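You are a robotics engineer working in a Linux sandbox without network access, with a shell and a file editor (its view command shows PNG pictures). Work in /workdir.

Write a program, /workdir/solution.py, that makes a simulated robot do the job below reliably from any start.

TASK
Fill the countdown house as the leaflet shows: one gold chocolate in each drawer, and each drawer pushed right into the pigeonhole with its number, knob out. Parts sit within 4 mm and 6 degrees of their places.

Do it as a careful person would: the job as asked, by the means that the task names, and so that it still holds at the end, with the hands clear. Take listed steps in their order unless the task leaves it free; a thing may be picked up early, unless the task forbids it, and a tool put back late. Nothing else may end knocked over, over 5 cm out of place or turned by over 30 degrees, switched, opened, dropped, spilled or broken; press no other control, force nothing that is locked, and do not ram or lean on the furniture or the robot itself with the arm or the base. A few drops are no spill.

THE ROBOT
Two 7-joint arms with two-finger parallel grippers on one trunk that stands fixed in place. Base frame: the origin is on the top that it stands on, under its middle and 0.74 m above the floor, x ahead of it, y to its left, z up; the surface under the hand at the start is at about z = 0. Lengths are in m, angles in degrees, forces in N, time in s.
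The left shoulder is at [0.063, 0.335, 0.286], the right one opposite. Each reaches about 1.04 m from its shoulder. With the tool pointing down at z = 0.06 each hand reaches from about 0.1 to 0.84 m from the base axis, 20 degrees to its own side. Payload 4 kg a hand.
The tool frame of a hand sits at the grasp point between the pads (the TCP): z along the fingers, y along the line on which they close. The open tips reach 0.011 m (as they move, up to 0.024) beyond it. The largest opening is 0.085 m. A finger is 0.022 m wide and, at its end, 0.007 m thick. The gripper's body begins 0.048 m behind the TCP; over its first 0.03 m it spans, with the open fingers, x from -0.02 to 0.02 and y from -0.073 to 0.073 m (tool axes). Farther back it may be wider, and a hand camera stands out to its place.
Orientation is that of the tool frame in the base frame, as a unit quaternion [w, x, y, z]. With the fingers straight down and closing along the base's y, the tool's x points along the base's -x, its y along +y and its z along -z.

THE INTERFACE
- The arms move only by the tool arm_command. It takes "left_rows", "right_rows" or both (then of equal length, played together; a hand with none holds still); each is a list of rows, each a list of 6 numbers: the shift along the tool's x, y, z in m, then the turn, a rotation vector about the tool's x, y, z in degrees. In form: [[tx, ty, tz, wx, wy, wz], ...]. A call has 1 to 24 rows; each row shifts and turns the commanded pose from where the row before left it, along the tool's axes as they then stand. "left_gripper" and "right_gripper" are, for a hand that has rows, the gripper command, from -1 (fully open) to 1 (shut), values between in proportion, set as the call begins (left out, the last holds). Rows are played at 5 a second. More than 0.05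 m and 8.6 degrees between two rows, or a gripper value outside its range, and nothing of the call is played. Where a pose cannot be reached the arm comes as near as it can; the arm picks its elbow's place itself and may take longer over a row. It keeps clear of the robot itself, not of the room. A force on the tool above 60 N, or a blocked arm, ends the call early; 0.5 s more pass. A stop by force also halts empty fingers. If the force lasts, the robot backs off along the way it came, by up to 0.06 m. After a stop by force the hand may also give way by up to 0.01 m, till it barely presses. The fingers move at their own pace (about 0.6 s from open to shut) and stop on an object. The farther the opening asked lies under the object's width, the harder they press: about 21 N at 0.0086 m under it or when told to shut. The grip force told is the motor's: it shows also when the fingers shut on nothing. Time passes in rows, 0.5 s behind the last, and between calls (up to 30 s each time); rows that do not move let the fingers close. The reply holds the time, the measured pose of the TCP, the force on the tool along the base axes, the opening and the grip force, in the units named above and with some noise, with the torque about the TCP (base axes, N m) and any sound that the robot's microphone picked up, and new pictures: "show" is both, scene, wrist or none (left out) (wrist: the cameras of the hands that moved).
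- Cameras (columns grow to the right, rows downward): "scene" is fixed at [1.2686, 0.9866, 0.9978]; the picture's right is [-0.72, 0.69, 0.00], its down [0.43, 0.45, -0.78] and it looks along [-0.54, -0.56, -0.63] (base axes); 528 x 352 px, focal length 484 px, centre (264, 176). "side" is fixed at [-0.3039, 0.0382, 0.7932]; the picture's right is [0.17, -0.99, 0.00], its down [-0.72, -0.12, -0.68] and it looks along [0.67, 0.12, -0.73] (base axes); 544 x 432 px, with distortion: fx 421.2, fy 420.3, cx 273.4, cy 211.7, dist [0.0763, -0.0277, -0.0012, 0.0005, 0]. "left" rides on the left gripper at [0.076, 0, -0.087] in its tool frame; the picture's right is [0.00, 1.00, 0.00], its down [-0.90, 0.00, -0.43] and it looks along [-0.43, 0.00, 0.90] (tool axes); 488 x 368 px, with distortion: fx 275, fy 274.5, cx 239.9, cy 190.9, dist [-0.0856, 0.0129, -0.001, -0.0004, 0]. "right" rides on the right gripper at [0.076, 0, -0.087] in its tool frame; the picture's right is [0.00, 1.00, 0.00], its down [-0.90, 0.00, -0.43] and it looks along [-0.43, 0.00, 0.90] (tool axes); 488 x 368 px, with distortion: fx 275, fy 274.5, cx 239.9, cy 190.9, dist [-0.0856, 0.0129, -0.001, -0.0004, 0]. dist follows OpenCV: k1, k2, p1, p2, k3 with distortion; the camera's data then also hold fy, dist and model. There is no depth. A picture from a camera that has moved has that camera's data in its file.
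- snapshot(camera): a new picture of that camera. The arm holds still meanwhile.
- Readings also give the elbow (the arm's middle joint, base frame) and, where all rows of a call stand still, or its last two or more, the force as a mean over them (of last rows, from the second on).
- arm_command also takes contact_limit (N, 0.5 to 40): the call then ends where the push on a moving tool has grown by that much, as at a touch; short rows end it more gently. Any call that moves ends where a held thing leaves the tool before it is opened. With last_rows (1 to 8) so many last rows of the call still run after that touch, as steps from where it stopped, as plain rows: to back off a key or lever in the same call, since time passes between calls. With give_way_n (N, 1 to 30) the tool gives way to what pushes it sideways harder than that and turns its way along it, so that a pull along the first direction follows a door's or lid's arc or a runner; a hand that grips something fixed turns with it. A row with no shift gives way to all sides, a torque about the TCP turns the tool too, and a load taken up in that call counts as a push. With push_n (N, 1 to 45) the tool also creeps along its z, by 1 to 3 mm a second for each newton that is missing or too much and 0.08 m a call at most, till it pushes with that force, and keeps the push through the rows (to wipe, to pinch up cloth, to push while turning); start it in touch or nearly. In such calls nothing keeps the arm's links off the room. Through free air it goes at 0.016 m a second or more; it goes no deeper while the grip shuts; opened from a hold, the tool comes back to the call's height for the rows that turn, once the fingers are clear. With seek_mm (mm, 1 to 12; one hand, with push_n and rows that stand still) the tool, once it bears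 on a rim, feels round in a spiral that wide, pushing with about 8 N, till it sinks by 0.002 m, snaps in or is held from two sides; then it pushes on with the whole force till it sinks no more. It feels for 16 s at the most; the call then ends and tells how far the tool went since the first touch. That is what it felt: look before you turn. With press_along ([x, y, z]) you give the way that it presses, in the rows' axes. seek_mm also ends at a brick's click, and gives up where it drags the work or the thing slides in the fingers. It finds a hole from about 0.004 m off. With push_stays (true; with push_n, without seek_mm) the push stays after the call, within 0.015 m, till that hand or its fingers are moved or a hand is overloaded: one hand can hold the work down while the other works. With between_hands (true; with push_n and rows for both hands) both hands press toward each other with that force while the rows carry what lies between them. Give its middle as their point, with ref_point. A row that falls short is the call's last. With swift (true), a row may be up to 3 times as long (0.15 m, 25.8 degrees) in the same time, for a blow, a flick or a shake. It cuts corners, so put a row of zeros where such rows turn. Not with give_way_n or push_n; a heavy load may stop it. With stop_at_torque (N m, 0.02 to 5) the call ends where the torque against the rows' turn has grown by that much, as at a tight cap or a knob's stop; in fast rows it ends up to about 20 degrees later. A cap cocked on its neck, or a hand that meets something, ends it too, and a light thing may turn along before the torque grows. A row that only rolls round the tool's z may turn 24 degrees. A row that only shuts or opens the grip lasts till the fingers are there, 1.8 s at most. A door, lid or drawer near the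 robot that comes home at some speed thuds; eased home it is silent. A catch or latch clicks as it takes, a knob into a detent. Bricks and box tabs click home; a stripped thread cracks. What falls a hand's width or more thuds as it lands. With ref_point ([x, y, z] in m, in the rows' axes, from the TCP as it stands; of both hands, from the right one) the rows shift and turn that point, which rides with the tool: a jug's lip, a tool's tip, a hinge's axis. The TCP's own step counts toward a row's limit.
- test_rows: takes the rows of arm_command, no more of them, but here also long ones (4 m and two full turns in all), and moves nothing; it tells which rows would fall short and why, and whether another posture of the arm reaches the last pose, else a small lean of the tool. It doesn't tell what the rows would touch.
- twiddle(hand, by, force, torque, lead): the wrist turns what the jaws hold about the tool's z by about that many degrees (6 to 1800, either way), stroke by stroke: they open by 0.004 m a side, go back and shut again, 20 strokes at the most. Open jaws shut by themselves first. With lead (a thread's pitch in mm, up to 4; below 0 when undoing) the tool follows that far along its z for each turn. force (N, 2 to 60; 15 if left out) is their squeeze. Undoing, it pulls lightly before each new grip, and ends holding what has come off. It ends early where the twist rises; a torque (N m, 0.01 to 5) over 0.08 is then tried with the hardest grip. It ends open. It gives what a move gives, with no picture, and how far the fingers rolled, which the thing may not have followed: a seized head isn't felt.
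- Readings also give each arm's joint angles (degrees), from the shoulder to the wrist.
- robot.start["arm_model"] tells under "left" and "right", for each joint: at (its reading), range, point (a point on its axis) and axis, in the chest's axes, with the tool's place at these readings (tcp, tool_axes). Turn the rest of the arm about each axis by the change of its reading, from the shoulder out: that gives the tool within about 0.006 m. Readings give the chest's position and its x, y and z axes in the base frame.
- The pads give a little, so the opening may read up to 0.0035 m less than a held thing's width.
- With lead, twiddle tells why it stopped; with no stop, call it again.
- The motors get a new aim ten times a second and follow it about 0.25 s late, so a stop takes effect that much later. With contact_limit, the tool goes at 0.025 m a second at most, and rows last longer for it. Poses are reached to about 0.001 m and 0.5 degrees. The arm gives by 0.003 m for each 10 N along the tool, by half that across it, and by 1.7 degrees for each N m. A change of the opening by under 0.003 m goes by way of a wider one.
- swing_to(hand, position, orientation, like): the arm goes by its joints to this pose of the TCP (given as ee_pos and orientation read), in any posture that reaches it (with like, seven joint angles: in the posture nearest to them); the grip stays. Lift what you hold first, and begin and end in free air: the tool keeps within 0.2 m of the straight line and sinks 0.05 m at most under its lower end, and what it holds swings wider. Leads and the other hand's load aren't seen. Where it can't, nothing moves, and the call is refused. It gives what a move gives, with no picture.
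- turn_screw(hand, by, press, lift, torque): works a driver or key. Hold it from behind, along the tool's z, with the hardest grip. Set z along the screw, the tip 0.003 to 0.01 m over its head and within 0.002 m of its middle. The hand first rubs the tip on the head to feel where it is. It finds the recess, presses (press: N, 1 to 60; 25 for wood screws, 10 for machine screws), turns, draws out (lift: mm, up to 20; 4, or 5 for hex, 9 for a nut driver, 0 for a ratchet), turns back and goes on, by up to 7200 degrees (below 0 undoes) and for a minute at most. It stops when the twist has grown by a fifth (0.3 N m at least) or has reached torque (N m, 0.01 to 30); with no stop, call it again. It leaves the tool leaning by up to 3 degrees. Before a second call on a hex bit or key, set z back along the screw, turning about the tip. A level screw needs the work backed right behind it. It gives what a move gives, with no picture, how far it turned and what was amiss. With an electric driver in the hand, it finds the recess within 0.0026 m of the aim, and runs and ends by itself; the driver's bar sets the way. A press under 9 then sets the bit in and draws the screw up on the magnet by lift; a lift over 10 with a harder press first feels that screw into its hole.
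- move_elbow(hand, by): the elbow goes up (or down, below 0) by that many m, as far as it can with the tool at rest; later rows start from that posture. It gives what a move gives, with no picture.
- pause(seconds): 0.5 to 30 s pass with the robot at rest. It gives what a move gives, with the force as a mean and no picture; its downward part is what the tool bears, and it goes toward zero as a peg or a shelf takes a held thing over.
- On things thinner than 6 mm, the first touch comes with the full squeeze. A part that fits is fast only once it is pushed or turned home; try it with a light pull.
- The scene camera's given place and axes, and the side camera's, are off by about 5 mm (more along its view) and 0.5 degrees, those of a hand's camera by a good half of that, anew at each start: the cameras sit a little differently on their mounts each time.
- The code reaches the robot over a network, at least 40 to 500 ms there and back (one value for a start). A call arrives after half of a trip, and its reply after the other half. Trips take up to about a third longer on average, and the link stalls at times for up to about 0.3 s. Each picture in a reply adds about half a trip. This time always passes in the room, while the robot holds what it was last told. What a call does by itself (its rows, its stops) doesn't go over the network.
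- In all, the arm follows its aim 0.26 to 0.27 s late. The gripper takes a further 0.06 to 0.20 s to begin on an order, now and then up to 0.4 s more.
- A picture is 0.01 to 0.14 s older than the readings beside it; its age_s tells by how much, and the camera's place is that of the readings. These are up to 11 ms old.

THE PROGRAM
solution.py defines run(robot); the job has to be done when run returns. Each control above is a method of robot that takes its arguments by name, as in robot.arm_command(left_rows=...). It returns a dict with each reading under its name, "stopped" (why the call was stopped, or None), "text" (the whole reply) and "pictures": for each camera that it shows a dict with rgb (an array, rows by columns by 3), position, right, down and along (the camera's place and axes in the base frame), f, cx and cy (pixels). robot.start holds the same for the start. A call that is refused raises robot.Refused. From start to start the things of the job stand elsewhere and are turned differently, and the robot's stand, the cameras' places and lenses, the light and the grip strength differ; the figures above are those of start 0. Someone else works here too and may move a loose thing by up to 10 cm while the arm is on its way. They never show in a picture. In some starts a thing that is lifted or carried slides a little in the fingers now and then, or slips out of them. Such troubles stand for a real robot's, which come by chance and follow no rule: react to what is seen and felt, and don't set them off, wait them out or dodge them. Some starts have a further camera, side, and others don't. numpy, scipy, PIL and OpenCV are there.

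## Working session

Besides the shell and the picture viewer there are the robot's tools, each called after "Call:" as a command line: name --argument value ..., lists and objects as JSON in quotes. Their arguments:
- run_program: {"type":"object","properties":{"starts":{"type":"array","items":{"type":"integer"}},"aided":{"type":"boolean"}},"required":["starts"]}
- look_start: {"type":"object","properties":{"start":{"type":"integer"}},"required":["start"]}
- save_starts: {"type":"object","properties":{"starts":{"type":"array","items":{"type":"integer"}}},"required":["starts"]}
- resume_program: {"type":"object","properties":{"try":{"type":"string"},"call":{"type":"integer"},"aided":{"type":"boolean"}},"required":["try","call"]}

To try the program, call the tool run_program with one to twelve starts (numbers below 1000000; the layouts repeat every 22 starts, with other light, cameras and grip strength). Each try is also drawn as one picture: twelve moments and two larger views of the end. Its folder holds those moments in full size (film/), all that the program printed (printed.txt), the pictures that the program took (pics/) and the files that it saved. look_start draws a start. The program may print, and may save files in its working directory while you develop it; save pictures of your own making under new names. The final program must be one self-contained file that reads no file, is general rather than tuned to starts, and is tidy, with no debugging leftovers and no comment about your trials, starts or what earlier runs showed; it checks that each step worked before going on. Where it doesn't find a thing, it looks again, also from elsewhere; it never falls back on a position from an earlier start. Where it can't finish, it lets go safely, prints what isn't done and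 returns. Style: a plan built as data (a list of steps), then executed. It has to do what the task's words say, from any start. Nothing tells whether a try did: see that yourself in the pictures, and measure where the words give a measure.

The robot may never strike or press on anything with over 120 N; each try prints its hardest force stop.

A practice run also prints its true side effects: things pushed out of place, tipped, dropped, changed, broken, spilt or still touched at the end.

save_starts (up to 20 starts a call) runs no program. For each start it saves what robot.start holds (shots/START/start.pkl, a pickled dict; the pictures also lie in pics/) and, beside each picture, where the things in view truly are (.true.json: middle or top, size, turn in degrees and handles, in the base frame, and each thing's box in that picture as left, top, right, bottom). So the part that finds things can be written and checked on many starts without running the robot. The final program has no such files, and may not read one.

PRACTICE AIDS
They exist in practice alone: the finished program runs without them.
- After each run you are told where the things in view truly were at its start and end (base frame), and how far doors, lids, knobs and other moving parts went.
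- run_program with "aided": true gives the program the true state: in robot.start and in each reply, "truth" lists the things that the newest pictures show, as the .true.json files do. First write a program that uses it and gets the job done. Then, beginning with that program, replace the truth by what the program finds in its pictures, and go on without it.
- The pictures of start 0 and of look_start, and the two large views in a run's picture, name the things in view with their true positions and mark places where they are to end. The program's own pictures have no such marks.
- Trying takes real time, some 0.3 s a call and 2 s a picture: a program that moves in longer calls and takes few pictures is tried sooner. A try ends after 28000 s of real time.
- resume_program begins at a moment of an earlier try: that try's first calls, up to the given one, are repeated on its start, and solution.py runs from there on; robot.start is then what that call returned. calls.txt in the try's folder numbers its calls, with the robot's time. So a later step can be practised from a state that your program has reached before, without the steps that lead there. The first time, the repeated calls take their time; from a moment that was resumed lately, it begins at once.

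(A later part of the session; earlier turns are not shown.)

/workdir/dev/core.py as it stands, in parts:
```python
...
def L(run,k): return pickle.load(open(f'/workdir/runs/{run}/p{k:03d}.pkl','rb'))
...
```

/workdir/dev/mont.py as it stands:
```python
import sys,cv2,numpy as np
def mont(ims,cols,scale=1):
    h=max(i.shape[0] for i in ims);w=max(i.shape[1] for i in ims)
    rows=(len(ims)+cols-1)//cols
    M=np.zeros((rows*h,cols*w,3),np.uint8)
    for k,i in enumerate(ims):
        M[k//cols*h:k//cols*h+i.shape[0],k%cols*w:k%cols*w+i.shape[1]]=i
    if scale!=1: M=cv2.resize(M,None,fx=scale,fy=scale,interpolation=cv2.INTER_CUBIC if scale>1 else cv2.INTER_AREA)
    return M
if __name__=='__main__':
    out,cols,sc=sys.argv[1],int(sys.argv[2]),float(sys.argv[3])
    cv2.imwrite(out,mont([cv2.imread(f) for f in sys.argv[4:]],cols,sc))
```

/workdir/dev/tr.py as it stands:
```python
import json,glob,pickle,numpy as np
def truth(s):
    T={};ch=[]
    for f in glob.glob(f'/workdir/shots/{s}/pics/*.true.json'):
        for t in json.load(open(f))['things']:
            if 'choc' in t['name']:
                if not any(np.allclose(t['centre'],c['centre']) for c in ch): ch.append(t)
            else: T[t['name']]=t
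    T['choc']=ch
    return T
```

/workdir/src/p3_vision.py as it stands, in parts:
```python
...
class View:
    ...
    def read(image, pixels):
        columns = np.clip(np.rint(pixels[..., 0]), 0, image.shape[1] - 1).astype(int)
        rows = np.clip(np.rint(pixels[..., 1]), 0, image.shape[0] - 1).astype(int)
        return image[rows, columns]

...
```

```bash
cd /workdir; cat src/p8_job.py src/p9_run.py dev/debug.py dev/core.py dev/ed.py dev/lg.py dev/sh2.py dev/show.py
```

```text
# ---------------------------------------------------------------- the steps

SEARCH_PLACES = [(0.35, 0.0), (0.6, -0.25), (0.6, 0.2), (0.2, 0.2), (0.35, -0.4), (0.4, 0.4)]
FLUSH = 2                   # millimetres that a drawer may stand out


class Handling(Planner):
    """Finding things, taking them up and letting them go."""

    def look_round(self):
        for camera in self.robot.start["pictures"]:
            if camera not in HANDS:
                self.world.observe(View(self.robot.snapshot(camera=camera)["pictures"][camera]),
                                   self.robot_blocks())

    def seek(self, what, found):
        """Look from one place after another till `found` says so."""
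        for aside, place in itertools.product((0, 60), SEARCH_PLACES):
            if found():
                return
            self.look_at(np.r_[place, 0], aside=aside)
        if not found():
            raise Setback(f"{what} can't be found")

    def locate(self, name):
        poses, blur = self.world.poses, self.world.blur
        if name in poses and blur[name] > 3 * MM:
            self.look_at(poses[name][:3, 3])
        self.seek(name, lambda: name in poses)

    def sight_house(self, view):
        """The house as a close picture shows it."""
        world, shape = self.world, SHAPES["house"]
        known, hiders = world.poses.get("house"), view.hiders + world.solids("house")
        if known is not None:
            find = max((Find(view, shape, refine(view, shape, pose, hiders, FREE), hiders)
                        for pose in (known, best_move(view, shape, known, 0.002, 4, hiders)[1])),
                       key=lambda find: find.merit)
            _log('house', _six(known, find.pose), find.support, find.share, find.paint)
            if find.support > 0.7:
                if apart(known, find.pose)[0] > 2.5 * MM:
                    world.poses["house"] = on_table(*find.pose[:2, 3], yaw_of(find.pose))
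                return find.pose
            world.blur["house"] = np.inf
        raise Setback("the house is no longer where it was")

    def take(self, carry):
        """Go to a thing, look, grip and lift it."""
        hand, name, grip, world = carry.hand, carry.name, carry.grip, self.world
        opening = grip.width + grip.play
        self.swing(hand, hand.arm.aloft(grip.approach(world.poses[name])[0]), carry.posture)
        for _ in range(3):
            last = world.poses[name]
            hand.move(grip.approach(last)[0], opening=opening)
            self.look(hand)
            distance, angle = apart(last, world.poses.get(name, TABLE.poses[0]))
            if distance > 0.02 or angle > 10:
                raise Setback(f"{name} is no longer where it was")
            if distance < 0.004:
                break
        carry.start = world.poses[name]
        _, near, grasp = grip.approach(carry.start)
        if Leg([hand.pose, near, grasp], opening, self.room(hand, name), 0.5 * MM).gap() < 0:
            raise Setback(f"the fingers have no room at {name}")
        hand.move(near, grasp, touch=4)
        hand.grip(grip.width - grip.squeeze)
        if not hand.holds(grip):
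            hand.grip(opening)
            raise Setback(f"the grip on {name} failed")
        world.forget(name)
        hand.carry, hand.trail = carry, []
        hand.move(carry.way(carry.start)[0] @ grip.tool, stride=0.02)

    def held(self, carry, tool):
        """Look at the thing in the hand; the tool's pose in its frame, and the view."""
        hand, shape = carry.hand, shape_of(carry.name)
        view = self.look(hand, carry.name, shape.blocks.at(hand.pose @ inverse(tool)).grown(0.004))
        expected = hand.pose @ inverse(tool)
        find = find_held(view, shape, expected, hand.pose)
        _log('held', _six(expected, find.pose), find.support, find.share, find.paint)
        if not hand.holds(carry.grip):
            raise Setback(f"{carry.name} has left the fingers")
        if Sighting(view, shape, expected, 1.5).share < 0.25:
            return tool, view
        distance, angle = apart(find.pose @ carry.grip.tool, hand.pose)
        if not find.holds(0.6, 0.2) or distance > 7 * MM or angle > 8:
            raise Setback(f"{carry.name} has slid in the fingers")
        return inverse(find.pose) @ hand.pose, view

    def convey(self, carry):
        """Take a thing to the pose for the look at its goal; the hold on it and the view there."""
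        self.take(carry)
        carry.hand.move(*[pose @ carry.grip.tool for pose in carry.way(carry.start)[1:]], stride=0.025)
        return self.held(carry, carry.grip.tool)

    def need_room(self, carry, tool, poses, load=NOTHING):
        """Make sure that the hand, holding the thing as it now does, gets through these poses."""
        way = [pose @ tool for pose in poses]
        if Leg(way, carry.grip.width, self.room(carry.hand), -1.5 * MM, load).gap() < 0:
            raise Setback(f"there is no room to set {carry.name} down")

    def leave(self, hand):
        """Let go, draw back and look."""
        grip, hand.carry = hand.carry.grip, None
        hand.grip(grip.width + max(grip.slack, 0.008))
        hand.move(*grip.approach(hand.pose @ inverse(grip.tool))[1::-1], stride=0.02)
        return self.look(hand)

    def put_back(self, hand):
        """Take a held thing back along the way that it came."""
        carry, (grasp, *way) = hand.carry, hand.trail
        hand.glide([pose for pose in way[::-1] if apart(pose, grasp)[0] > 0.015], 0.025)
        hand.glide([grasp], 0.004, touch=2)
        if hand.holds(carry.grip):
            self.world.note(carry.name, carry.start, 2 * MM)
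            self.leave(hand)

    def recover(self):
        """Put back what a hand still holds, draw the hands clear and see how things stand."""
        for hand in self.hands:
            if hand.carry and hand.holds(hand.carry.grip):
                self.put_back(hand)
            lost, hand.carry, place = hand.carry, None, hand.pose[:3, 3] * (1, 1, 0)
            self.rise(hand)
            if lost:
                self.world.filled.pop(lost.name, None)
                self.look_at(place, 0.33)
            elif hand is self.busy:
                self.look(hand)


class Job(Handling):
    """Each step is a method that acts and checks, or raises Setback, and one that tells if it's done."""

    def __init__(self, robot):
        super().__init__(robot)
        self.staged, self.fetched, self.surveyed = {}, set(), False

    def survey(self):
        world = self.world
        for hand in self.hands:
            self.park(hand)
        self.look_round()
        self.seek("the house or the leaflet", lambda: {"house", "leaflet"} <= set(world.poses))
        for hand in self.hands[::-1]:
            if hand.mount is None:
                self.calibrate(hand)
        self.locate("house")
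        for name in COLOURS:
            if name not in world.housed:
                with suppress(Setback):
                    self.locate(name)
        self.surveyed = True

    def is_surveyed(self):
        return self.surveyed and "house" in self.world.poses and self.world.blur["house"] < np.inf

    def bring(self, colour):
        """See that a drawer stands upright, with room to work at it and if need be nearer the house."""
        world = self.world
        self.locate(colour)
        if colour not in world.filled and not world.chocolates():
            self.look_at(world.poses[colour][:3, 3], 0.28)
            self.seek("a chocolate", lambda: colour in world.filled or world.chocolates())
            return
        carry = self.planned(lambda: self.plan_staging(colour, colour in self.fetched),
                             f"the {colour} drawer can't be fetched")
        if not carry:
            self.staged[colour] = world.poses[colour]
            return
        hand, (_, above, goal) = carry.hand, carry.ending
        tool, _ = self.convey(carry)
        self.need_room(carry, tool, carry.ending, SHAPES[colour].blocks.at(inverse(tool)).grown(0.005))
        hand.move(above @ tool, raised(goal, 0.006) @ tool, stride=0.02)
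        hand.glide([raised(goal, -0.001) @ tool], 0.002, touch=2)
        world.note(colour, goal, 2 * MM)
        self.fetched.add(colour)
        self.leave(hand)
        if colour not in world.poses:
            raise Setback(f"the {colour} drawer doesn't stand as it should")

    def is_handy(self, colour):
        poses = self.world.poses
        return colour in self.world.housed or (colour in poses and colour in self.staged and np.less(
            apart(poses[colour], self.staged[colour]), (0.01, 8)).all())

    def fill(self, colour):
        world, drawer = self.world, self.world.poses[colour]
        carry = self.planned(lambda: self.plan_fill(colour, drawer),
                             f"no chocolate can be brought to the {colour} drawer")
        hand, width = carry.hand, carry.grip.width
        tool, _ = self.convey(carry)
        if not self.is_handy(colour) or colour in world.filled:
            raise Setback(f"the {colour} drawer isn't as it was")
        lead, above, low = [world.poses[colour] @ inverse(drawer) @ pose for pose in carry.ending]
        self.need_room(carry, tool, [above, low])
        hand.move(above @ tool)
        hand.move(raised(above, -0.01) @ tool)
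        hand.glide([low @ tool], 0.004, touch=2)
        _log('release', _six(world.poses[colour] @ CHOCOLATE_PLACE, hand.pose @ inverse(tool)))
        if hand.holds(carry.grip) and apart(hand.pose, low @ tool)[0] > 0.008:
            raise Setback(f"the fingers met the rim of the {colour} drawer")
        hand.carry = None
        hand.grip(width + 0.004)
        hand.grip(width)
        hand.move(above @ tool, lead @ tool, stride=0.015)
        self.look(hand)
        _log('filled', world.filled.get(colour, np.eye(4))[:3, 3] * 1000)
        if colour not in world.filled:
            raise Setback(f"no chocolate is seen in the {colour} drawer")

    def is_filled(self, colour):
        return colour in self.world.filled

    def line_up(self, carry, tool, view):
        """Bring a held drawer squarely before its pigeonhole; that hole's pose, and the hold."""
        for _ in range(3):
            hole = self.sight_house(view) @ pigeonhole(carry.name)
            _log('lined', _six(hole, carry.hand.pose @ inverse(tool)))
            self.need_room(carry, tool, carry.ending)
            distance, angle = apart(carry.hand.pose, in_hole(hole, 64, 3.5) @ tool)
            if distance < 1.2 * MM and angle < 0.6:
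                break
            carry.hand.move(in_hole(hole, 64, 3.5) @ tool)
            tool, view = self.held(carry, tool)
        return hole, tool

    def slide_in(self, colour):
        world = self.world
        carry = self.planned(lambda: self.first(self.slides(colour)),
                             f"the {colour} drawer can't be taken to its pigeonhole")
        hand = carry.hand
        last = -(inverse(world.hole(colour)) @ carry.ending[-1])[1, 3] / MM
        tool, view = self.convey(carry)
        for _ in range(3):
            if colour not in world.filled:
                raise Setback(f"the {colour} drawer is empty")
            hole, tool = self.line_up(carry, tool, view)
            for out, up, stride in ((50, 3.5, 3), (30, 2.5, 5), (last + 6, 1.5, 5),
                                    (last if last > 1 else -6, 1.5, 2)):
                if hand.glide([in_hole(hole, out, up) @ tool], stride * MM, touch=3):
                    break
            out = -(inverse(hole) @ hand.pose @ inverse(tool))[1, 3] / MM
            _log('depth', _six(hole, hand.pose @ inverse(tool)))
            if out < 29 or not hand.holds(carry.grip):
                break
            hand.move(in_hole(hole, 64, 3.5) @ tool, stride=0.01)
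            tool, view = self.held(carry, tool)
        else:
            raise Setback(f"the {colour} drawer catches in its pigeonhole")
        slipped = not hand.holds(carry.grip)
        world.housed[colour] = max(out, FLUSH + 1)
        if not self.gauge(colour, self.leave(hand)) and slipped:
            del world.housed[colour], world.filled[colour]
            raise Setback(f"the {colour} drawer has left the fingers")

    def is_housed(self, colour):
        return colour in self.world.housed

    def gauge(self, colour, view):
        """Note how far a picture shows a drawer to stand out of the house, if it shows it there."""
        out = find_protrusion(view, colour, self.sight_house(view), view.hiders)
        _log('gauge', colour, out)
        if out is not None:
            self.world.housed[colour] = out
        return out is not None

    def push_home(self, colour):
        hand, grip, way, posture = self.planned(lambda: self.plan_push(colour),
                                                f"no hand can push the {colour} drawer home")
        if posture is not None:
            self.swing(hand, hand.arm.aloft(way[0]), posture)
        hand.move(way[0], opening=0.001)
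        known = self.world.hole(colour)
        hole = self.sight_house(self.look(hand)) @ pigeonhole(colour)
        hand.move(hole @ inverse(known) @ way[1])
        if not hand.glide([in_hole(hole, 5) @ grip.tool], 0.004, touch=4):
            hand.glide([in_hole(hole, -8) @ grip.tool], 0.002, touch=3)
        felt = -(inverse(hole) @ hand.pose @ inverse(grip.tool))[1, 3] / MM
        _log('pushed', _six(hole, hand.pose @ inverse(grip.tool)))
        self.world.housed[colour] = max(felt, 0)
        hand.move(*way[1::-1])
        self.gauge(colour, self.look(hand))
        if not self.is_flush(colour):
            raise Setback(f"the {colour} drawer still stands out")

    def is_flush(self, colour):
        return self.world.housed.get(colour, np.inf) <= FLUSH


# ---------------------------------------------------------------- the plan

@dataclass(frozen=True)
class Step:
    aim: str
    act: Callable
    done: Callable
    subject: tuple = ()


DRAWER_STEPS = [("have the {} drawer at hand", Job.bring, Job.is_handy),
                ("put a chocolate into the {} drawer", Job.fill, Job.is_filled),
                ("slide the {} drawer into its pigeonhole", Job.slide_in, Job.is_housed),
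                ("push the {} drawer right in", Job.push_home, Job.is_flush)]
PLAN = [Step("find the things and calibrate the cameras", Job.survey, Job.is_surveyed)]
PLAN += [Step(aim.format(colour), act, done, (colour,))
         for colour in COLOURS for aim, act, done in DRAWER_STEPS]
TRIES = 8


def run(robot):
    """Work at the first step that isn't done; a step that keeps failing ends work on its subject."""
    job, tries, given_up = Job(robot), Counter(), set()

    def open_steps():
        return [step for step in PLAN if not step.done(job, *step.subject)]

    while () not in given_up and (steps := [s for s in open_steps() if s.subject not in given_up]):
        step = steps[0]
        tries[step] += 1
        if tries[step] > TRIES:
            given_up.add(step.subject)
            continue
        try:
            _log('STEP', step.aim)
            step.act(job, *step.subject)
        except Setback as setback:
            print(f"Setback in the step to {step.aim}: {setback}")
            _log('SETBACK', setback)
            with suppress(Setback):
                job.recover()
    for hand in job.hands:
        with suppress(Setback):
            job.park(hand)
    for step in open_steps():
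        print(f"Not done: {step.aim}")


# ---- development logging
import pickle as _pk, time as _tm
np.set_printoptions(suppress=True, linewidth=200, precision=1)
_N = [0]
def _six(a, b):
    return np.r_[(inverse(a) @ b)[:3, 3] * 1000, turn_between(a, b)]
def _log(*a):
    with open('log.txt', 'a') as f: print(*a, file=f)
_oldview = Hand.view
def _view(self):
    r = self.robot.snapshot(camera=self.side); self.reading.update(r); p = r["pictures"][self.side]
    d = dict(p); d.update(cam=self.side, mount=self.mount, opening=self.opening, tool=self.pose, truth=r.get('truth'),
                          world={k: v for k, v in _W[0].__dict__.items() if k != 'numbers'} if _W else None,
                          last={k: v for k, v in self.reading.items() if k not in ('pictures', 'arm_model', 'text')})
    _pk.dump(d, open(f'p{_N[0]:03d}.pkl', 'wb')); _log('  view', _N[0], self.side); _N[0] += 1
    _T[:] = r.get('truth') or []
    return View(p, np.eye(4) if self.mount is None else self.mount, self.opening)
Hand.view = _view
_W = []; _T = []; _C = [0]
_oldinit = World.__init__
def _init(self):
    _oldinit(self); _W[:] = [self]
World.__init__ = _init
_oldcall = Hand.call
def _call(self, control, **a):
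    try:
        return _oldcall(self, control, **a)
    finally:
        r = self.reading
        _log(f"    {r['time_s']:.1f}s cpu {_tm.process_time():.0f}", self.side, 'swing' if 'like' in a else len(a[self.side + '_rows']), self.pose[:3, 3] * 1000, self.posture.round(),
             (self.posture - a['like']).round() if 'like' in a else '', 'open %.1f %.0fN' % (self.opening * 1000, r[self.side + '_grip_force']), r[self.side + '_force'], (r['stopped'] or '')[:90], [l for l in r.get('text', '').split('\n') if 'sound' in l or 'heard' in l] or '')
Hand.call = _call
_oldglide = Hand.glide
def _glide(self, poses, *a, **k):
    r = _oldglide(self, poses, *a, **k)
    with open('log.txt', 'a') as f: print('          err', _six(poses[-1], self.pose), k.get('touch', ''), file=f)
    return r
Hand.glide = _glide
import glob as _g,pickle,time,sys
sys.path.insert(0,'/workdir/dev')
for _f in sorted(_g.glob('/workdir/src/p*.py')): exec(compile(open(_f).read(),_f,'exec'))
from mont import mont
from tr import truth
np.set_printoptions(suppress=True,linewidth=170,precision=2)
_log=lambda *a:None;_six=lambda a,b:np.r_[(inverse(a)@b)[:3,3]*1000,turn_between(a,b)]
def L(run,k): return pickle.load(open(f'/workdir/runs/{run}/p{k:03d}.pkl','rb'))
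def tpose(t):
    T=on_table(*t['centre'][:2],t['yaw'])
    return T@shift(y=-.0195) if 'drawer' in t['name'] else T
def draw(v,items,s=2):
    im=cv2.resize(v.image.astype(np.uint8)[...,::-1]*(0.6+0.4*v.clear[...,None]),None,fx=s,fy=s,interpolation=cv2.INTER_CUBIC).clip(0,255).astype(np.uint8)
    for sh,T in items:
        P,W=sh.edges(apply(inverse(T),v.eye))
        for u in v.project(apply(T,P)): cv2.circle(im,tuple(((u+.5)*s-.5).round().astype(int)),1,(255,0,255),-1)
        for nm,P in sh.paints(apply(inverse(T),v.eye))[1:]:
            for u in v.project(apply(T,P)): cv2.circle(im,tuple(((u+.5)*s-.5).round().astype(int)),1,(255,255,0),-1)
    return im
def V(p,mount=None):
    m=mount if mount is not None else p.get('mount')
    return View(p,np.eye(4) if m is None else m,p['opening'])
def wdraw(v,poses,s=1.5,k=None):
    im=draw(v,[(shape_of(n),T) for n,T in poses.items()],s)
    if k is not None: cv2.putText(im,str(k),(8,24),0,0.8,(0,255,255),2)
    return im
class Ed:
    def __init__(s,f): s.f='/workdir/src/'+f;s.s=open(s.f).read()
    def rep(s,a,b):
        assert s.s.count(a)==1,(a,s.s.count(a))
        s.s=s.s.replace(a,b);open(s.f,'w').write(s.s)
    def span(s,a,b,new):
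        i=s.s.index(a);j=len(s.s) if b is None else s.s.index(b,i)
        s.s=s.s[:i]+new+s.s[j:];open(s.f,'w').write(s.s)
# helpers over run logs
import re
def events(run):
    k=None;step=None
    for l in open(f'/workdir/runs/{run}/log.txt'):
        if l.startswith('  view'): k=int(l.split()[1])
        elif l.startswith('STEP'): step=l[5:].strip()
        elif not l.startswith(' '): yield k,step,l.strip()
# sh2.py cols scale run:k ... : raw pictures, with the true things printed
exec(open('/workdir/dev/core.py').read())
ims=[]
for a in sys.argv[3:]:
    run,k=a.split(':');run=run.replace('_','_start');p=L(run,int(k));im=np.asarray(p['rgb'])[...,::-1].copy();cv2.putText(im,a,(6,18),0,0.55,(0,255,255),1);ims.append(im)
cv2.imwrite('/workdir/dev/a.png',mont(ims,int(sys.argv[1]),float(sys.argv[2])))
# show.py run cols scale k...: each picture with the world as it stood after it
exec(open('/workdir/dev/core.py').read())
import os
run,cols,sc=sys.argv[1],int(sys.argv[2]),float(sys.argv[3]);ims=[]
for k in map(int,sys.argv[4:]):
    p=L(run,k);n=L(run,k+1) if os.path.exists(f'/workdir/runs/{run}/p{k+1:03d}.pkl') else p
    ims.append(wdraw(V(p),n['world']['poses'],sc,k))
cv2.imwrite('/workdir/dev/a.png',mont(ims,cols))
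```

```bash
cd /workdir; ls runs; ls runs/013_start6 | head -20; ls start0/pics; cat shots/0/pics/*scene.true.json 2>/dev/null | head -c 2500
```

```text
003_start1
004_start1
005_start13
006_start1
006_start16
007_start1
008_start1
009_start1
010_start1
011_start2
011_start6
012_start2
012_start7
012_start9
013_start1
013_start13
013_start2
013_start3
013_start4
013_start6
calls.txt
film
film.png
log.txt
p000.pkl
p001.pkl
p002.pkl
p003.pkl
p004.pkl
p005.pkl
p006.pkl
p007.pkl
p008.pkl
p009.pkl
p010.pkl
p011.pkl
p012.pkl
p013.pkl
p014.pkl
p015.pkl
000_left.json
000_left.png
000_right.json
000_right.png
000_scene.json
000_scene.png
000_side.json
000_side.png
{"time_s": 0.0, "things": [{"name": "countdown house", "centre": [0.389, 0.072, 0.109], "size": [0.268, 0.107, 0.218], "yaw": -180.0, "tilt": 0, "foot_top_z": [0.0, 0.218], "box": [225, 116, 305, 198]}, {"name": "red little drawer", "centre": [0.726, 0.199, 0.021], "size": [0.05, 0.075, 0.042], "yaw": -177.0, "tilt": 0, "foot_top_z": [0.0, 0.042], "box": [194, 225, 222, 253]}, {"name": "gold chocolate", "centre": [0.165, 0.187, 0.015], "size": [0.024, 0.024, 0.021], "yaw": 169.0, "tilt": 0, "foot_top_z": [0.004, 0.025], "box": [331, 153, 338, 161]}, {"name": "orange little drawer", "centre": [0.635, 0.337, 0.021], "size": [0.05, 0.075, 0.042], "yaw": 175.0, "tilt": 0, "foot_top_z": [0.0, 0.042], "box": [252, 233, 280, 263]}, {"name": "gold chocolate", "centre": [0.112, 0.197, 0.015], "size": [0.024, 0.024, 0.021], "yaw": -151.0, "tilt": 0, "foot_top_z": [0.004, 0.025], "box": [343, 148, 350, 155]}, {"name": "yellow little drawer", "centre": [0.448, 0.273, 0.021], "size": [0.05, 0.075, 0.042], "yaw": 168.0, "tilt": 0, "foot_top_z": [0.0, 0.042], "box": [283, 192, 308, 217]}, {"name": "gold chocolate", "centre": [0.059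, 0.207, 0.015], "size": [0.024, 0.024, 0.021], "yaw": -111.0, "tilt": 0, "foot_top_z": [0.004, 0.025], "box": [355, 143, 362, 150]}, {"name": "green little drawer", "centre": [0.835, 0.338, 0.021], "size": [0.05, 0.075, 0.042], "yaw": -145.0, "tilt": 0, "foot_top_z": [0.0, 0.042], "box": [194, 277, 227, 305]}, {"name": "gold chocolate", "centre": [0.006, 0.217, 0.015], "size": [0.024, 0.024, 0.021], "yaw": -71.0, "tilt": 0, "foot_top_z": [0.004, 0.025], "box": [366, 138, 373, 145]}, {"name": "teal little drawer", "centre": [0.533, 0.32, 0.021], "size": [0.05, 0.075, 0.042], "yaw": 180.0, "tilt": 0, "foot_top_z": [0.0, 0.042], "box": [274, 213, 300, 240]}, {"name": "gold chocolate", "centre": [0.155, 0.132, 0.015], "size": [0.024, 0.024, 0.021], "yaw": -31.0, "tilt": 0, "foot_top_z": [0.004, 0.025], "box": [321, 145, 328, 153]}, {"name": "blue little drawer", "centre": [0.645, 0.202, 0.021], "size": [0.05, 0.075, 0.042], "yaw": 167.0, "tilt": 0, "foot_top_z": [0.0, 0.042], "box": [219, 212, 244, 239]}, {"name": "gold chocolate", "centre": [0.102, 0.142, 0.015], "size": [0.024, 0.024, 0.021], "yaw": 9.0, "tilt": 0, "foot_top_z": [0.004, 0.025], "box": [333, 141, 340, 148]}, {"name": "purple little drawer", "centre": [0.72, 0.341, 0.021], "size": [0.05, 0.075, 0.042], "yaw": -174.0, "tilt": 0, "foot_top_z": [0.0, 0.042], "box": [229, 250, 258, 28
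```

View /workdir/start0/pics/000_scene.png

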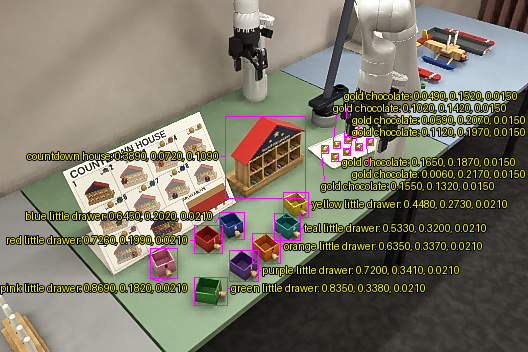

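```bash
cd /workdir; for s in 3 4 6 13; do echo == $s; grep -E "^(SETBACK|release|filled|depth|gauge|pushed)" runs/013_start$s/log.txt | cut -c1-110 | head -60; done | head -230
```

```text
== 3
release [  -1.6    2.2   11.3   -0.     0.3 -136.7]
filled [-0.5 29.   3. ]
depth [  0.7 -19.6   1.7   0.1  -0.3  -0.1]
gauge red None
pushed [-0.1  0.5 -0.3 -0.3 -0.1  0.1]
gauge red 1
SETBACK a move was refused: it found no way there; nothing moved
release [   1.1   -0.6   13.     0.    -0.4 -113.3]
filled [ 1.  28.5  3. ]
depth [-0.7  0.9  1.4 -0.  -0.1  0.3]
gauge orange -1
release [  -1.1    0.5   10.4   -0.4    0.2 -147.7]
filled [ 1.3 28.8  3. ]
SETBACK stopped in row 11 (left hand): the held thing left the tool; the commanded pose is now the measured on
depth [ 0.6 -5.8  1.8  0.  -0.1  0.2]
gauge yellow 4
pushed [-0.9 -0.3  0.6 -0.1  0.1  0. ]
gauge yellow 4
SETBACK the yellow drawer still stands out
pushed [ 0.7 -0.   0.5 -0.2  0.2 -0.3]
gauge yellow -1
release [  -1.1   -0.    12.2   -0.1   -0.3 -148.8]
filled [-0.7 28.8  3. ]
depth [ 0.1  0.9  0.9  0.2  0.1 -0.2]
gauge green 0
release [   0.8    1.1   12.     0.     0.3 -140.7]
filled [ 1.  28.5  3. ]
depth [-0.2  1.8  0.7 -0.2 -0.2  0.2]
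gauge teal 1
release [  -1.    -0.7   12.4   -0.3   -0.2 -149.1]
filled [-3. 32.  3.]
depth [ 0.   0.8  1.7 -0.   0.1  0.3]
gauge blue -1
release [  -0.2   -1.2   11.2    0.    -0.2 -148.7]
filled [ 1.  28.5  3. ]
depth [ 0.6  0.7  1.6 -0.2 -0.1 -0.1]
gauge purple 4
pushed [-0.9  0.1  0.7  0.2  0.3  0.2]
gauge purple -1
SETBACK pink has slid in the fingers
SETBACK pink has slid in the fingers
SETBACK pink has slid in the fingers
SETBACK pink has slid in the fingers
SETBACK pink has slid in the fingers
SETBACK pink has slid in the fingers
SETBACK stopped in row 18 (right hand): the held thing left the tool; the commanded pose is now the measured o
release [   0.3   -0.6   11.7    0.2    0.5 -148.8]
filled [ 1. 28.  3.]
depth [-0.6  1.4  0.7 -0.1  0.   0.2]
gauge pink 1
== 4
release [   1.2    0.2   13.     0.4   -0.1 -132.8]
filled [ 3.  28.5  3. ]
depth [ -1.  -20.9   1.2   0.1   0.3   0.1]
gauge red 20
pushed [-0.7 -1.3  0.6  0.1 -0.4 -0. ]
gauge red -1
SETBACK orange is no longer where it was
SETBACK chocolate 3 has slid in the fingers
SETBACK chocolate 3 has slid in the fingers
release [  -0.1   -0.3   11.8   -0.2   -0.3 -116.2]
filled [ 0.  28.5  3. ]
depth [ 0.2  1.1  1.5 -0.3 -0.1  0.1]
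gauge orange -1
release [   1.    -0.6   11.5    0.2   -0.4 -146.2]
filled [ 1.  28.5  3. ]
depth [ -0.3 -19.2   1.6  -0.    0.   -0. ]
gauge yellow 19
pushed [-0.7 -1.3 -0.  -0.1 -0.1  0.2]
gauge yellow -1
SETBACK the right hand fell short of its aim
SETBACK a move was refused: it found no way there; nothing moved
release [  -0.6   -0.6   10.9    0.2    0.  -147.6]
filled [ 0.  28.5  3. ]
depth [ -0.9 -54.4   3.1   0.    0.1  -0. ]
depth [-1.1 -9.4  1.2  0.1  0.  -0.2]
gauge green 10
pushed [ 0.   1.3  0.4 -0.   0.4  0. ]
gauge green None
release [   0.7    0.5   15.1   -0.    -0.3 -146.9]
filled [ 1.  28.5  3. ]
depth [ 1.   1.1  2.3 -0.1 -0.  -0.3]
gauge teal None
pushed [ 0.4  1.5  1.4 -0.1  0.2 -0.1]
gauge teal None
release [   0.8   -0.5   11.4    0.     0.  -147.1]
SETBACK stopped in row 3 (right hand): the held thing left the tool; the commanded pose is now the measured on
SETBACK the blue drawer isn't as it was
depth [-0.5 -1.7  1.5  0.1  0.2 -0.2]
gauge blue None
pushed [ 1.6  1.2  0.5 -0.2  0.3 -0.1]
gauge blue None
release [   0.5   -1.2   12.8   -0.1   -0.4 -111.3]
filled [-0.5 28.5  3. ]
depth [-0.2  0.9  2.8  0.   0.3 -0.1]
gauge purple -1
SETBACK stopped in row 12 (right hand): the held thing left the tool; the commanded pose is now the measured o
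SETBACK pink has slid in the fingers
SETBACK pink has slid in the fingers
release [  -1.1   -1.8   12.6   -0.2    0.  -146.8]
filled [-0.5 28.5  3. ]
depth [-1.   1.3  0.7  0.1  0.  -0.2]
gauge pink 0
== 6
release [  -1.1    0.3   13.     0.1    0.1 -139.9]
filled [-10.  29.   3.]
depth [ 0.1  0.5  1.5 -0.2  0.1 -0. ]
gauge red 0
release [  -0.2   -0.5   12.6    0.1    0.  -139.8]
filled [ 0.5 30.5  3. ]
depth [-0.1  0.9  1.3 -0.4 -0.5  0.3]
gauge orange -1
release [  -1.8    0.5   11.2   -0.1    0.6 -142.3]
filled [-1.5 28.5  3. ]
depth [ -0.6 -11.8   1.4  -0.3  -0.1  -0.1]
gauge yellow 12
pushed [ 0.   0.2 -0.6  0.1 -0.   0.2]
gauge yellow -1
release [   0.3    0.3   11.8    0.1    0.3 -139.9]
filled [-0. 29.  3.]
depth [-0.4  0.6  2.  -0.   0.1 -0. ]
gauge green -1
release [  -0.8   -0.8   13.2   -0.1   -0.  -139.7]
filled [ 0.  28.5  3. ]
depth [ 0.   0.8  1.7 -0.1 -0.1  0.1]
gauge teal -1
release [  -0.3   -0.2   11.2   -0.1    0.1 -139.9]
filled [ 0.  28.5  3. ]
depth [ 0.7  0.3  1.6  0.1 -0.3 -0.2]
gauge blue 0
release [ -0.4   0.7  10.9  -0.   -0.  -99.6]
filled [-2.  28.5  3. ]
depth [-0.3  1.   1.2  0.1 -0.4  0.1]
gauge purple -1
SETBACK pink has slid in the fingers
release [   0.8   -0.2   12.6   -0.     0.2 -139.8]
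filled [ 1.3 28.2  3. ]
depth [-0.3  0.8  1.1 -0.2 -0.3 -0. ]
gauge pink -1
== 13
release [  0.4   0.3  11.5   0.1  -0.1 -68.6]
filled [ 1.5 27.5  3. ]
depth [ -0.5 -12.4   1.2  -0.    0.2  -0.1]
gauge red 12
pushed [ 0.5  0.8  0.4 -0.1 -0.2 -0.5]
gauge red -1
release [ -0.5  -1.3  11.9  -0.1   0.  -68.2]
filled [ 1.  27.5  3. ]
depth [  0.6 -19.5   1.1   0.1  -0.3  -0.1]
gauge orange 20
pushed [ 0.5  1.   0.  -0.1 -0.6 -0.3]
gauge orange -1
release [  0.3   0.1  12.5   0.1  -0.2 -69.8]
filled [ 1.  28.5  3. ]
SETBACK yellow has slid in the fingers
depth [ 0.6 -2.8  3.   0.1  0.  -0.2]
gauge yellow 2
release [  0.9   0.3  12.    0.1   0.1 -68.2]
filled [ 2.  28.5  3. ]
depth [  0.5 -20.1   1.9  -0.    0.    0.1]
gauge green 21
pushed [ 0.3  0.9 -0.  -0.1 -0.2  0.1]
gauge green None
release [  0.9  -0.1  11.6   0.    0.  -33.7]
filled [ 1.  28.5  3. ]
depth [  0.4 -12.4   1.2  -0.2  -0.2  -0.1]
gauge teal 12
pushed [ 0.7  1.   0.2 -0.2 -0.  -0. ]
gauge teal None
release [ -1.    0.4  11.4   0.1   0.1 -68.9]
filled [ 1.  28.5  3. ]
depth [-0.2  0.7  2.1 -0.2  0.2  0. ]
gauge blue -1
release [  0.4   0.3  10.9  -0.2   0.  -68.4]
filled [ 1.5 29.5  3. ]
SETBACK stopped in row 5 (right hand): the held thing left the tool; the commanded pose is now the measured on
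depth [ 0.2  0.5  1.2 -0.4  0.   0.1]
gauge purple -1
SETBACK pink has slid in the fingers
SETBACK stopped in row 1 (right hand): the held thing left the tool; the commanded pose is now the measured on
release [ -0.1   0.5  10.9  -0.    0.2 -69.1]
filled [ 0. 28.  3.]
depth [  0.7 -19.7   1.1   0.   -0.2   0. ]
gauge pink 19
pushed [-0.1  0.9 -0.4 -0.1  0.3 -0. ]
gauge pink -1
```

```bash
cd /workdir; grep -B6 -A8 "^release" runs/013_start6/log.txt | cut -c1-190 | head -52; for s in 3 4 6 13; do grep -A2 "^release" runs/013_start$s/log.txt | grep -o "open [0-9.]* [0-9]*N \[[^]]*\]" | paste - - ; done
```

```text
    188.3s cpu 15 right 2 [377.4 -85.2  81.2] [ 38.  31.   1. 113.  -0.  36. 102.]  open 22.9 9N [-0.1, 0.3, -0.8]  
          err [ 0.6 -1.2 -0.   0.1 -0.   0.1] 
    189.2s cpu 15 right 1 [378.7 -84.   70.8] [ 38.  32.   0. 113.  -0.  34. 102.]  open 22.9 9N [0.2, 0.4, -0.9]  
          err [0.4 0.6 0.4 0.1 0.1 0.1] 
    191.3s cpu 15 right 7 [379.4 -85.6  44.2] [ 37.  36.   0. 114.  -0.  30. 102.]  open 22.9 9N [-0.6, 0.0, -0.2]  
          err [-1.1 -0.2 -1.   0.1  0.1  0.1] 2
release [  -1.1    0.3   13.     0.1    0.1 -139.9]
    192.5s cpu 15 right 2 [379.6 -85.2  44.3] [ 37.  36.  -0. 114.  -0.  30. 103.]  open 25.5 0N [-0.1, -0.6, 0.6]  
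    194.3s cpu 15 right 2 [379.5 -85.3  44.2] [ 37.  36.  -0. 114.  -0.  30. 103.]  open 21.0 0N [0.6, -0.1, 0.4]  
    196.8s cpu 15 right 7 [ 420.2 -119.6   80.8] [ 30.  32.   0. 111.  -0.  37. 109.]  open 22.7 0N [-0.1, -0.5, 0.9]  
          err [ 0.8  0.5  0.4 -0.4 -0.4  0.3] 
  view 15 right
filled [-10.  29.   3.]
STEP slide the red drawer into its pigeonhole
    199.8s cpu 16 right 8 [ 416.8 -121.6  339.7] [ 31.  14.   1.  84.  -0.  82. 109.]  open 22.7 0N [-0.6, 0.3, 0.5]  
--
    301.5s cpu 21 right 2 [382.1 -36.2  78.7] [ 42.  34.  -0. 107.   0.  39.  97.]  open 23.0 10N [-0.8, -0.4, -0.4]  
          err [-1.8 -0.   0.7 -0.1  0.  -0.1] 
    302.3s cpu 21 right 1 [380.8 -33.5  69.4] [ 42.  36.  -0. 107.   0.  38.  97.]  open 23.0 10N [0.2, 0.3, -0.1]  
          err [ 1.   1.2 -0.  -0.1  0.  -0.2] 
    304.5s cpu 21 right 8 [381.3 -34.8  42. ] [ 43.  39.   1. 108.  -1.  33.  98.]  open 23.0 10N [-0.8, -0.7, 0.4]  
          err [-0.3  0.5 -0.6  0.   0.1  0.3] 2
release [  -0.2   -0.5   12.6    0.1    0.  -139.8]
    305.8s cpu 21 right 2 [381.4 -34.8  41.8] [ 43.  39.   1. 108.  -1.  33.  98.]  open 25.4 0N [0.4, -0.2, -0.4]  
    307.5s cpu 21 right 2 [381.4 -34.8  41.8] [ 43.  39.   1. 108.  -1.  33.  98.]  open 21.0 0N [0.4, 0.8, 0.2]  
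    310.1s cpu 21 right 7 [422.4 -70.8  77.8] [ 35.  35.  -0. 105.   0.  40. 104.]  open 22.7 0N [-0.6, -0.4, -0.1]  
          err [ 0.1 -0.2  1.6 -0.1  0.1 -0.2] 
  view 26 right
filled [ 0.5 30.5  3. ]
STEP slide the orange drawer into its pigeonhole
    313.7s cpu 22 right 8 [424.3 -70.  340.5] [ 36.  19.   1.  78.  -0.  84. 105.]  open 22.7 0N [0.5, -0.3, -0.2]  
--
    378.3s cpu 24 right 2 [ 427.5 -173.5   80.8] [ 21.  31.  -2. 113.   1.  36. 119.]  open 22.9 9N [0.3, 0.2, -0.4]  
          err [ 0.6  1.7 -0.4 -0.1  0.1  0.1] 
    379.1s cpu 24 right 1 [ 427.1 -176.6   70.3] [ 21.  32.  -2. 114.   2.  34. 119.]  open 22.9 9N [-0.5, 0.1, 0.8]  
          err [-1.  -1.1  0.1 -0.1  0.3  0.1] 
    381.1s cpu 24 right 7 [ 428.1 -176.5   41.5] [ 22.  36.  -1. 115.   3.  29. 118.]  open 22.9 9N [0.4, -0.3, 0.0]  
          err [-1.7 -0.4  0.9  0.4 -0.3 -0.3] 2
release [  -1.8    0.5   11.2   -0.1    0.6 -142.3]
    386.9s cpu 24 right 2 [ 428.3 -176.    41.8] [ 21.  36.  -2. 115.   2.  29. 118.]  open 23.8 0N [-1.0, 0.1, -1.3]  
    388.7s cpu 24 right 2 [ 428.3 -176.1   41.9] [ 21.  36.  -2. 115.   2.  29. 118.]  open 20.4 1N [-0.3, -0.5, 0.5]  
    390.7s cpu 24 right 7 [ 469.8 -209.1   79.3] [ 15.  34.  -2. 108.   2.  39. 125.]  open 23.1 0N [-0.5, 0.7, -0.3]  
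          err [ 0.4 -1.2  1.1  0.4  0.1  0.2] 
  view 33 right
filled [-1.5 28.5  3. ]
STEP slide the yellow drawer into its pigeonhole
    393.6s cpu 25 right 8 [ 472.1 -207.4  340.5] [ 15.  16.  -2.  81.   1.  82. 126.]  open 23.1 0N [0.8, 0.6, -0.8]  
--
    501.4s cpu 29 right 2 [335.1  54.6  82.5] [54. 37.  0. 99. -0. 43. 86.]  open 22.3 9N [0.1, 0.0, -0.5]  
          err [ 1.3 -0.7 -0.  -0.3 -0.   0. ] 
    502.3s cpu 29 right 1 [337.6  53.8  72.4] [ 54.  38.  -0. 100.  -0.  42.  86.]  open 22.3 10N [0.9, -0.6, -0.7]  
          err [-1.1  0.2  0.1 -0.2  0.1  0. ] 
open 25.5 0N [-0.6, -0.1, 0.1]	open 21.2 0N [-0.5, 0.2, -0.5]
open 26.0 0N [-0.3, 0.4, 0.7]	open 22.0 0N [-0.8, 0.7, -0.1]
open 25.3 0N [-0.2, -0.8, -0.8]	open 22.4 0N [0.0, -0.4, 0.1]
open 25.7 0N [0.5, -0.2, 1.0]	open 22.3 0N [-0.4, 0.0, 0.4]
open 26.0 0N [-0.1, 0.3, 0.2]	open 22.1 0N [0.1, -0.6, 0.7]
open 25.5 0N [0.2, 0.2, -0.2]	open 21.4 0N [0.0, -0.6, -0.5]
open 25.6 0N [0.2, 0.6, -0.3]	open 21.6 0N [-0.3, 0.2, 0.1]
open 26.1 0N [0.5, 0.0, -0.5]	open 21.9 0N [0.1, 0.0, -0.1]
open 25.0 0N [-0.5, 0.2, -0.1]	open 22.5 0N [0.1, 1.1, -1.0]
open 25.2 0N [-0.5, 0.5, 0.3]	open 22.2 0N [-0.1, 0.8, 0.9]
open 25.6 0N [0.3, -0.1, 0.4]	open 22.3 0N [-0.2, -0.4, -0.2]
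open 25.1 0N [1.1, -0.7, 0.0]	open 22.2 0N [0.2, -1.1, 0.2]
open 24.2 0N [0.2, 1.0, 0.5]	open 24.0 0N [-0.1, -0.2, -0.8]
open 23.8 0N [1.0, 0.0, 0.4]	open 21.9 4N [-0.7, 0.7, 1.2]
open 25.0 0N [-0.2, -0.5, -0.1]	open 21.8 0N [0.2, -0.8, 0.5]
open 25.1 0N [0.2, -0.7, 0.6]	open 22.4 0N [1.1, 0.0, 0.5]
open 25.5 0N [-0.1, -0.6, 0.6]	open 21.0 0N [0.6, -0.1, 0.4]
open 25.4 0N [0.4, -0.2, -0.4]	open 21.0 0N [0.4, 0.8, 0.2]
open 23.8 0N [-1.0, 0.1, -1.3]	open 20.4 1N [-0.3, -0.5, 0.5]
open 25.5 0N [1.3, -0.2, 0.7]	open 21.2 0N [-0.3, 0.5, 0.5]
open 25.4 0N [0.6, -0.2, -0.9]	open 20.2 0N [0.0, -0.2, -0.3]
open 24.3 0N [0.2, 0.5, 0.3]	open 20.0 0N [0.4, 0.1, 0.2]
open 24.8 0N [0.4, 0.2, 1.8]	open 22.0 1N [-0.4, -0.5, 1.1]
open 25.3 0N [0.2, 0.1, -0.2]	open 21.1 0N [-0.1, 0.9, 0.1]
open 26.1 0N [-0.7, -0.5, -0.3]	open 22.9 0N [-0.2, -0.3, -0.2]
open 25.5 0N [-0.9, 0.3, 0.1]	open 22.9 0N [-0.2, -0.8, -0.6]
open 25.9 0N [-0.7, -0.8, -0.3]	open 21.9 0N [0.2, 0.4, -0.2]
open 25.5 0N [-0.6, 0.2, -0.6]	open 22.6 0N [0.3, -0.1, 0.0]
open 25.5 0N [-1.2, -0.1, 0.2]	open 22.8 0N [-0.3, 0.2, -0.2]
open 25.8 0N [-0.5, -0.1, 0.8]	open 23.1 0N [0.4, 0.3, 0.3]
open 25.5 0N [0.0, 0.6, 0.2]	open 22.3 0N [0.3, -0.3, -0.3]
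open 25.4 0N [-0.6, 1.4, 0.4]	open 22.6 0N [0.0, 0.3, 0.8]
```

```bash
cd /workdir; grep -B16 "^release" runs/013_start6/log.txt | cut -c1-190 | head -12; OMP_NUM_THREADS=1 python dev/sh2.py 2 1.5 013_6:13 013_6:14 013_6:15 013_6:16; python - <<'E'
exec(open('/workdir/dev/core.py').read())
for k in (14,15,16,17):
    p=L('013_start6',k)
    for t in p['truth'] or []:
        if t['name'].startswith('red') or ('choc' in t['name'] and t['centre'][2]>0.012 and t['centre'][0]>0.3 and abs(t['centre'][1]+0.09)<0.05): print(k,t['name'],t['centre'],t['yaw'],t['tilt'])
E
```

```text
  view 13 right
    180.7s cpu 14 right 2 [264.  114.5  31.4] [66. 44.  2. 97. -2. 39. 76.]  open 39.9 0N [0.2, 0.2, -0.3]  
          err [-0.5 -0.1 -0.4  0.1 -0.  -0. ] 4
    182.1s cpu 14 right 2 [264.  114.6  31.7] [66. 44.  2. 97. -2. 39. 76.]  open 22.9 9N [-0.9, -0.4, -0.2]  
    182.9s cpu 14 right 1 [263.3 115.3  51. ] [66. 42.  2. 97. -2. 41. 76.]  open 22.9 8N [-0.4, 0.7, -0.2]  
          err [ 0.5  0.   0.   0.   0.  -0. ] 
    186.5s cpu 14 right 15 [ 421.6 -119.9   79.5] [ 29.  33.  -1. 110.   1.  37. 109.]  open 22.9 9N [-0.2, 0.2, -0.4]  
          err [-0.8  0.2  0.5  0.   0.  -0. ] 
  view 14 right
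held [ 1.2  0.3 -1.1  0.   0.  -0. ] 0.8947368421052632 0.5277777777777778 1.0
    188.3s cpu 15 right 2 [377.4 -85.2  81.2] [ 38.  31.   1. 113.  -0.  36. 102.]  open 22.9 9N [-0.1, 0.3, -0.8]  
          err [ 0.6 -1.2 -0.   0.1 -0.   0.1] 
14 red little drawer [0.385, -0.079, 0.021] 140.0 0
14 gold chocolate [0.421, -0.12, 0.063] -53.0 3
15 red little drawer [0.385, -0.078, 0.021] 139.0 0
15 gold chocolate [0.386, -0.092, 0.015] -47.0 0
16 red little drawer [0.385, -0.078, 0.021] 139.0 0
16 gold chocolate [0.386, -0.092, 0.015] -47.0 0
17 red little drawer [0.375, -0.135, 0.108] 141.0 0
```

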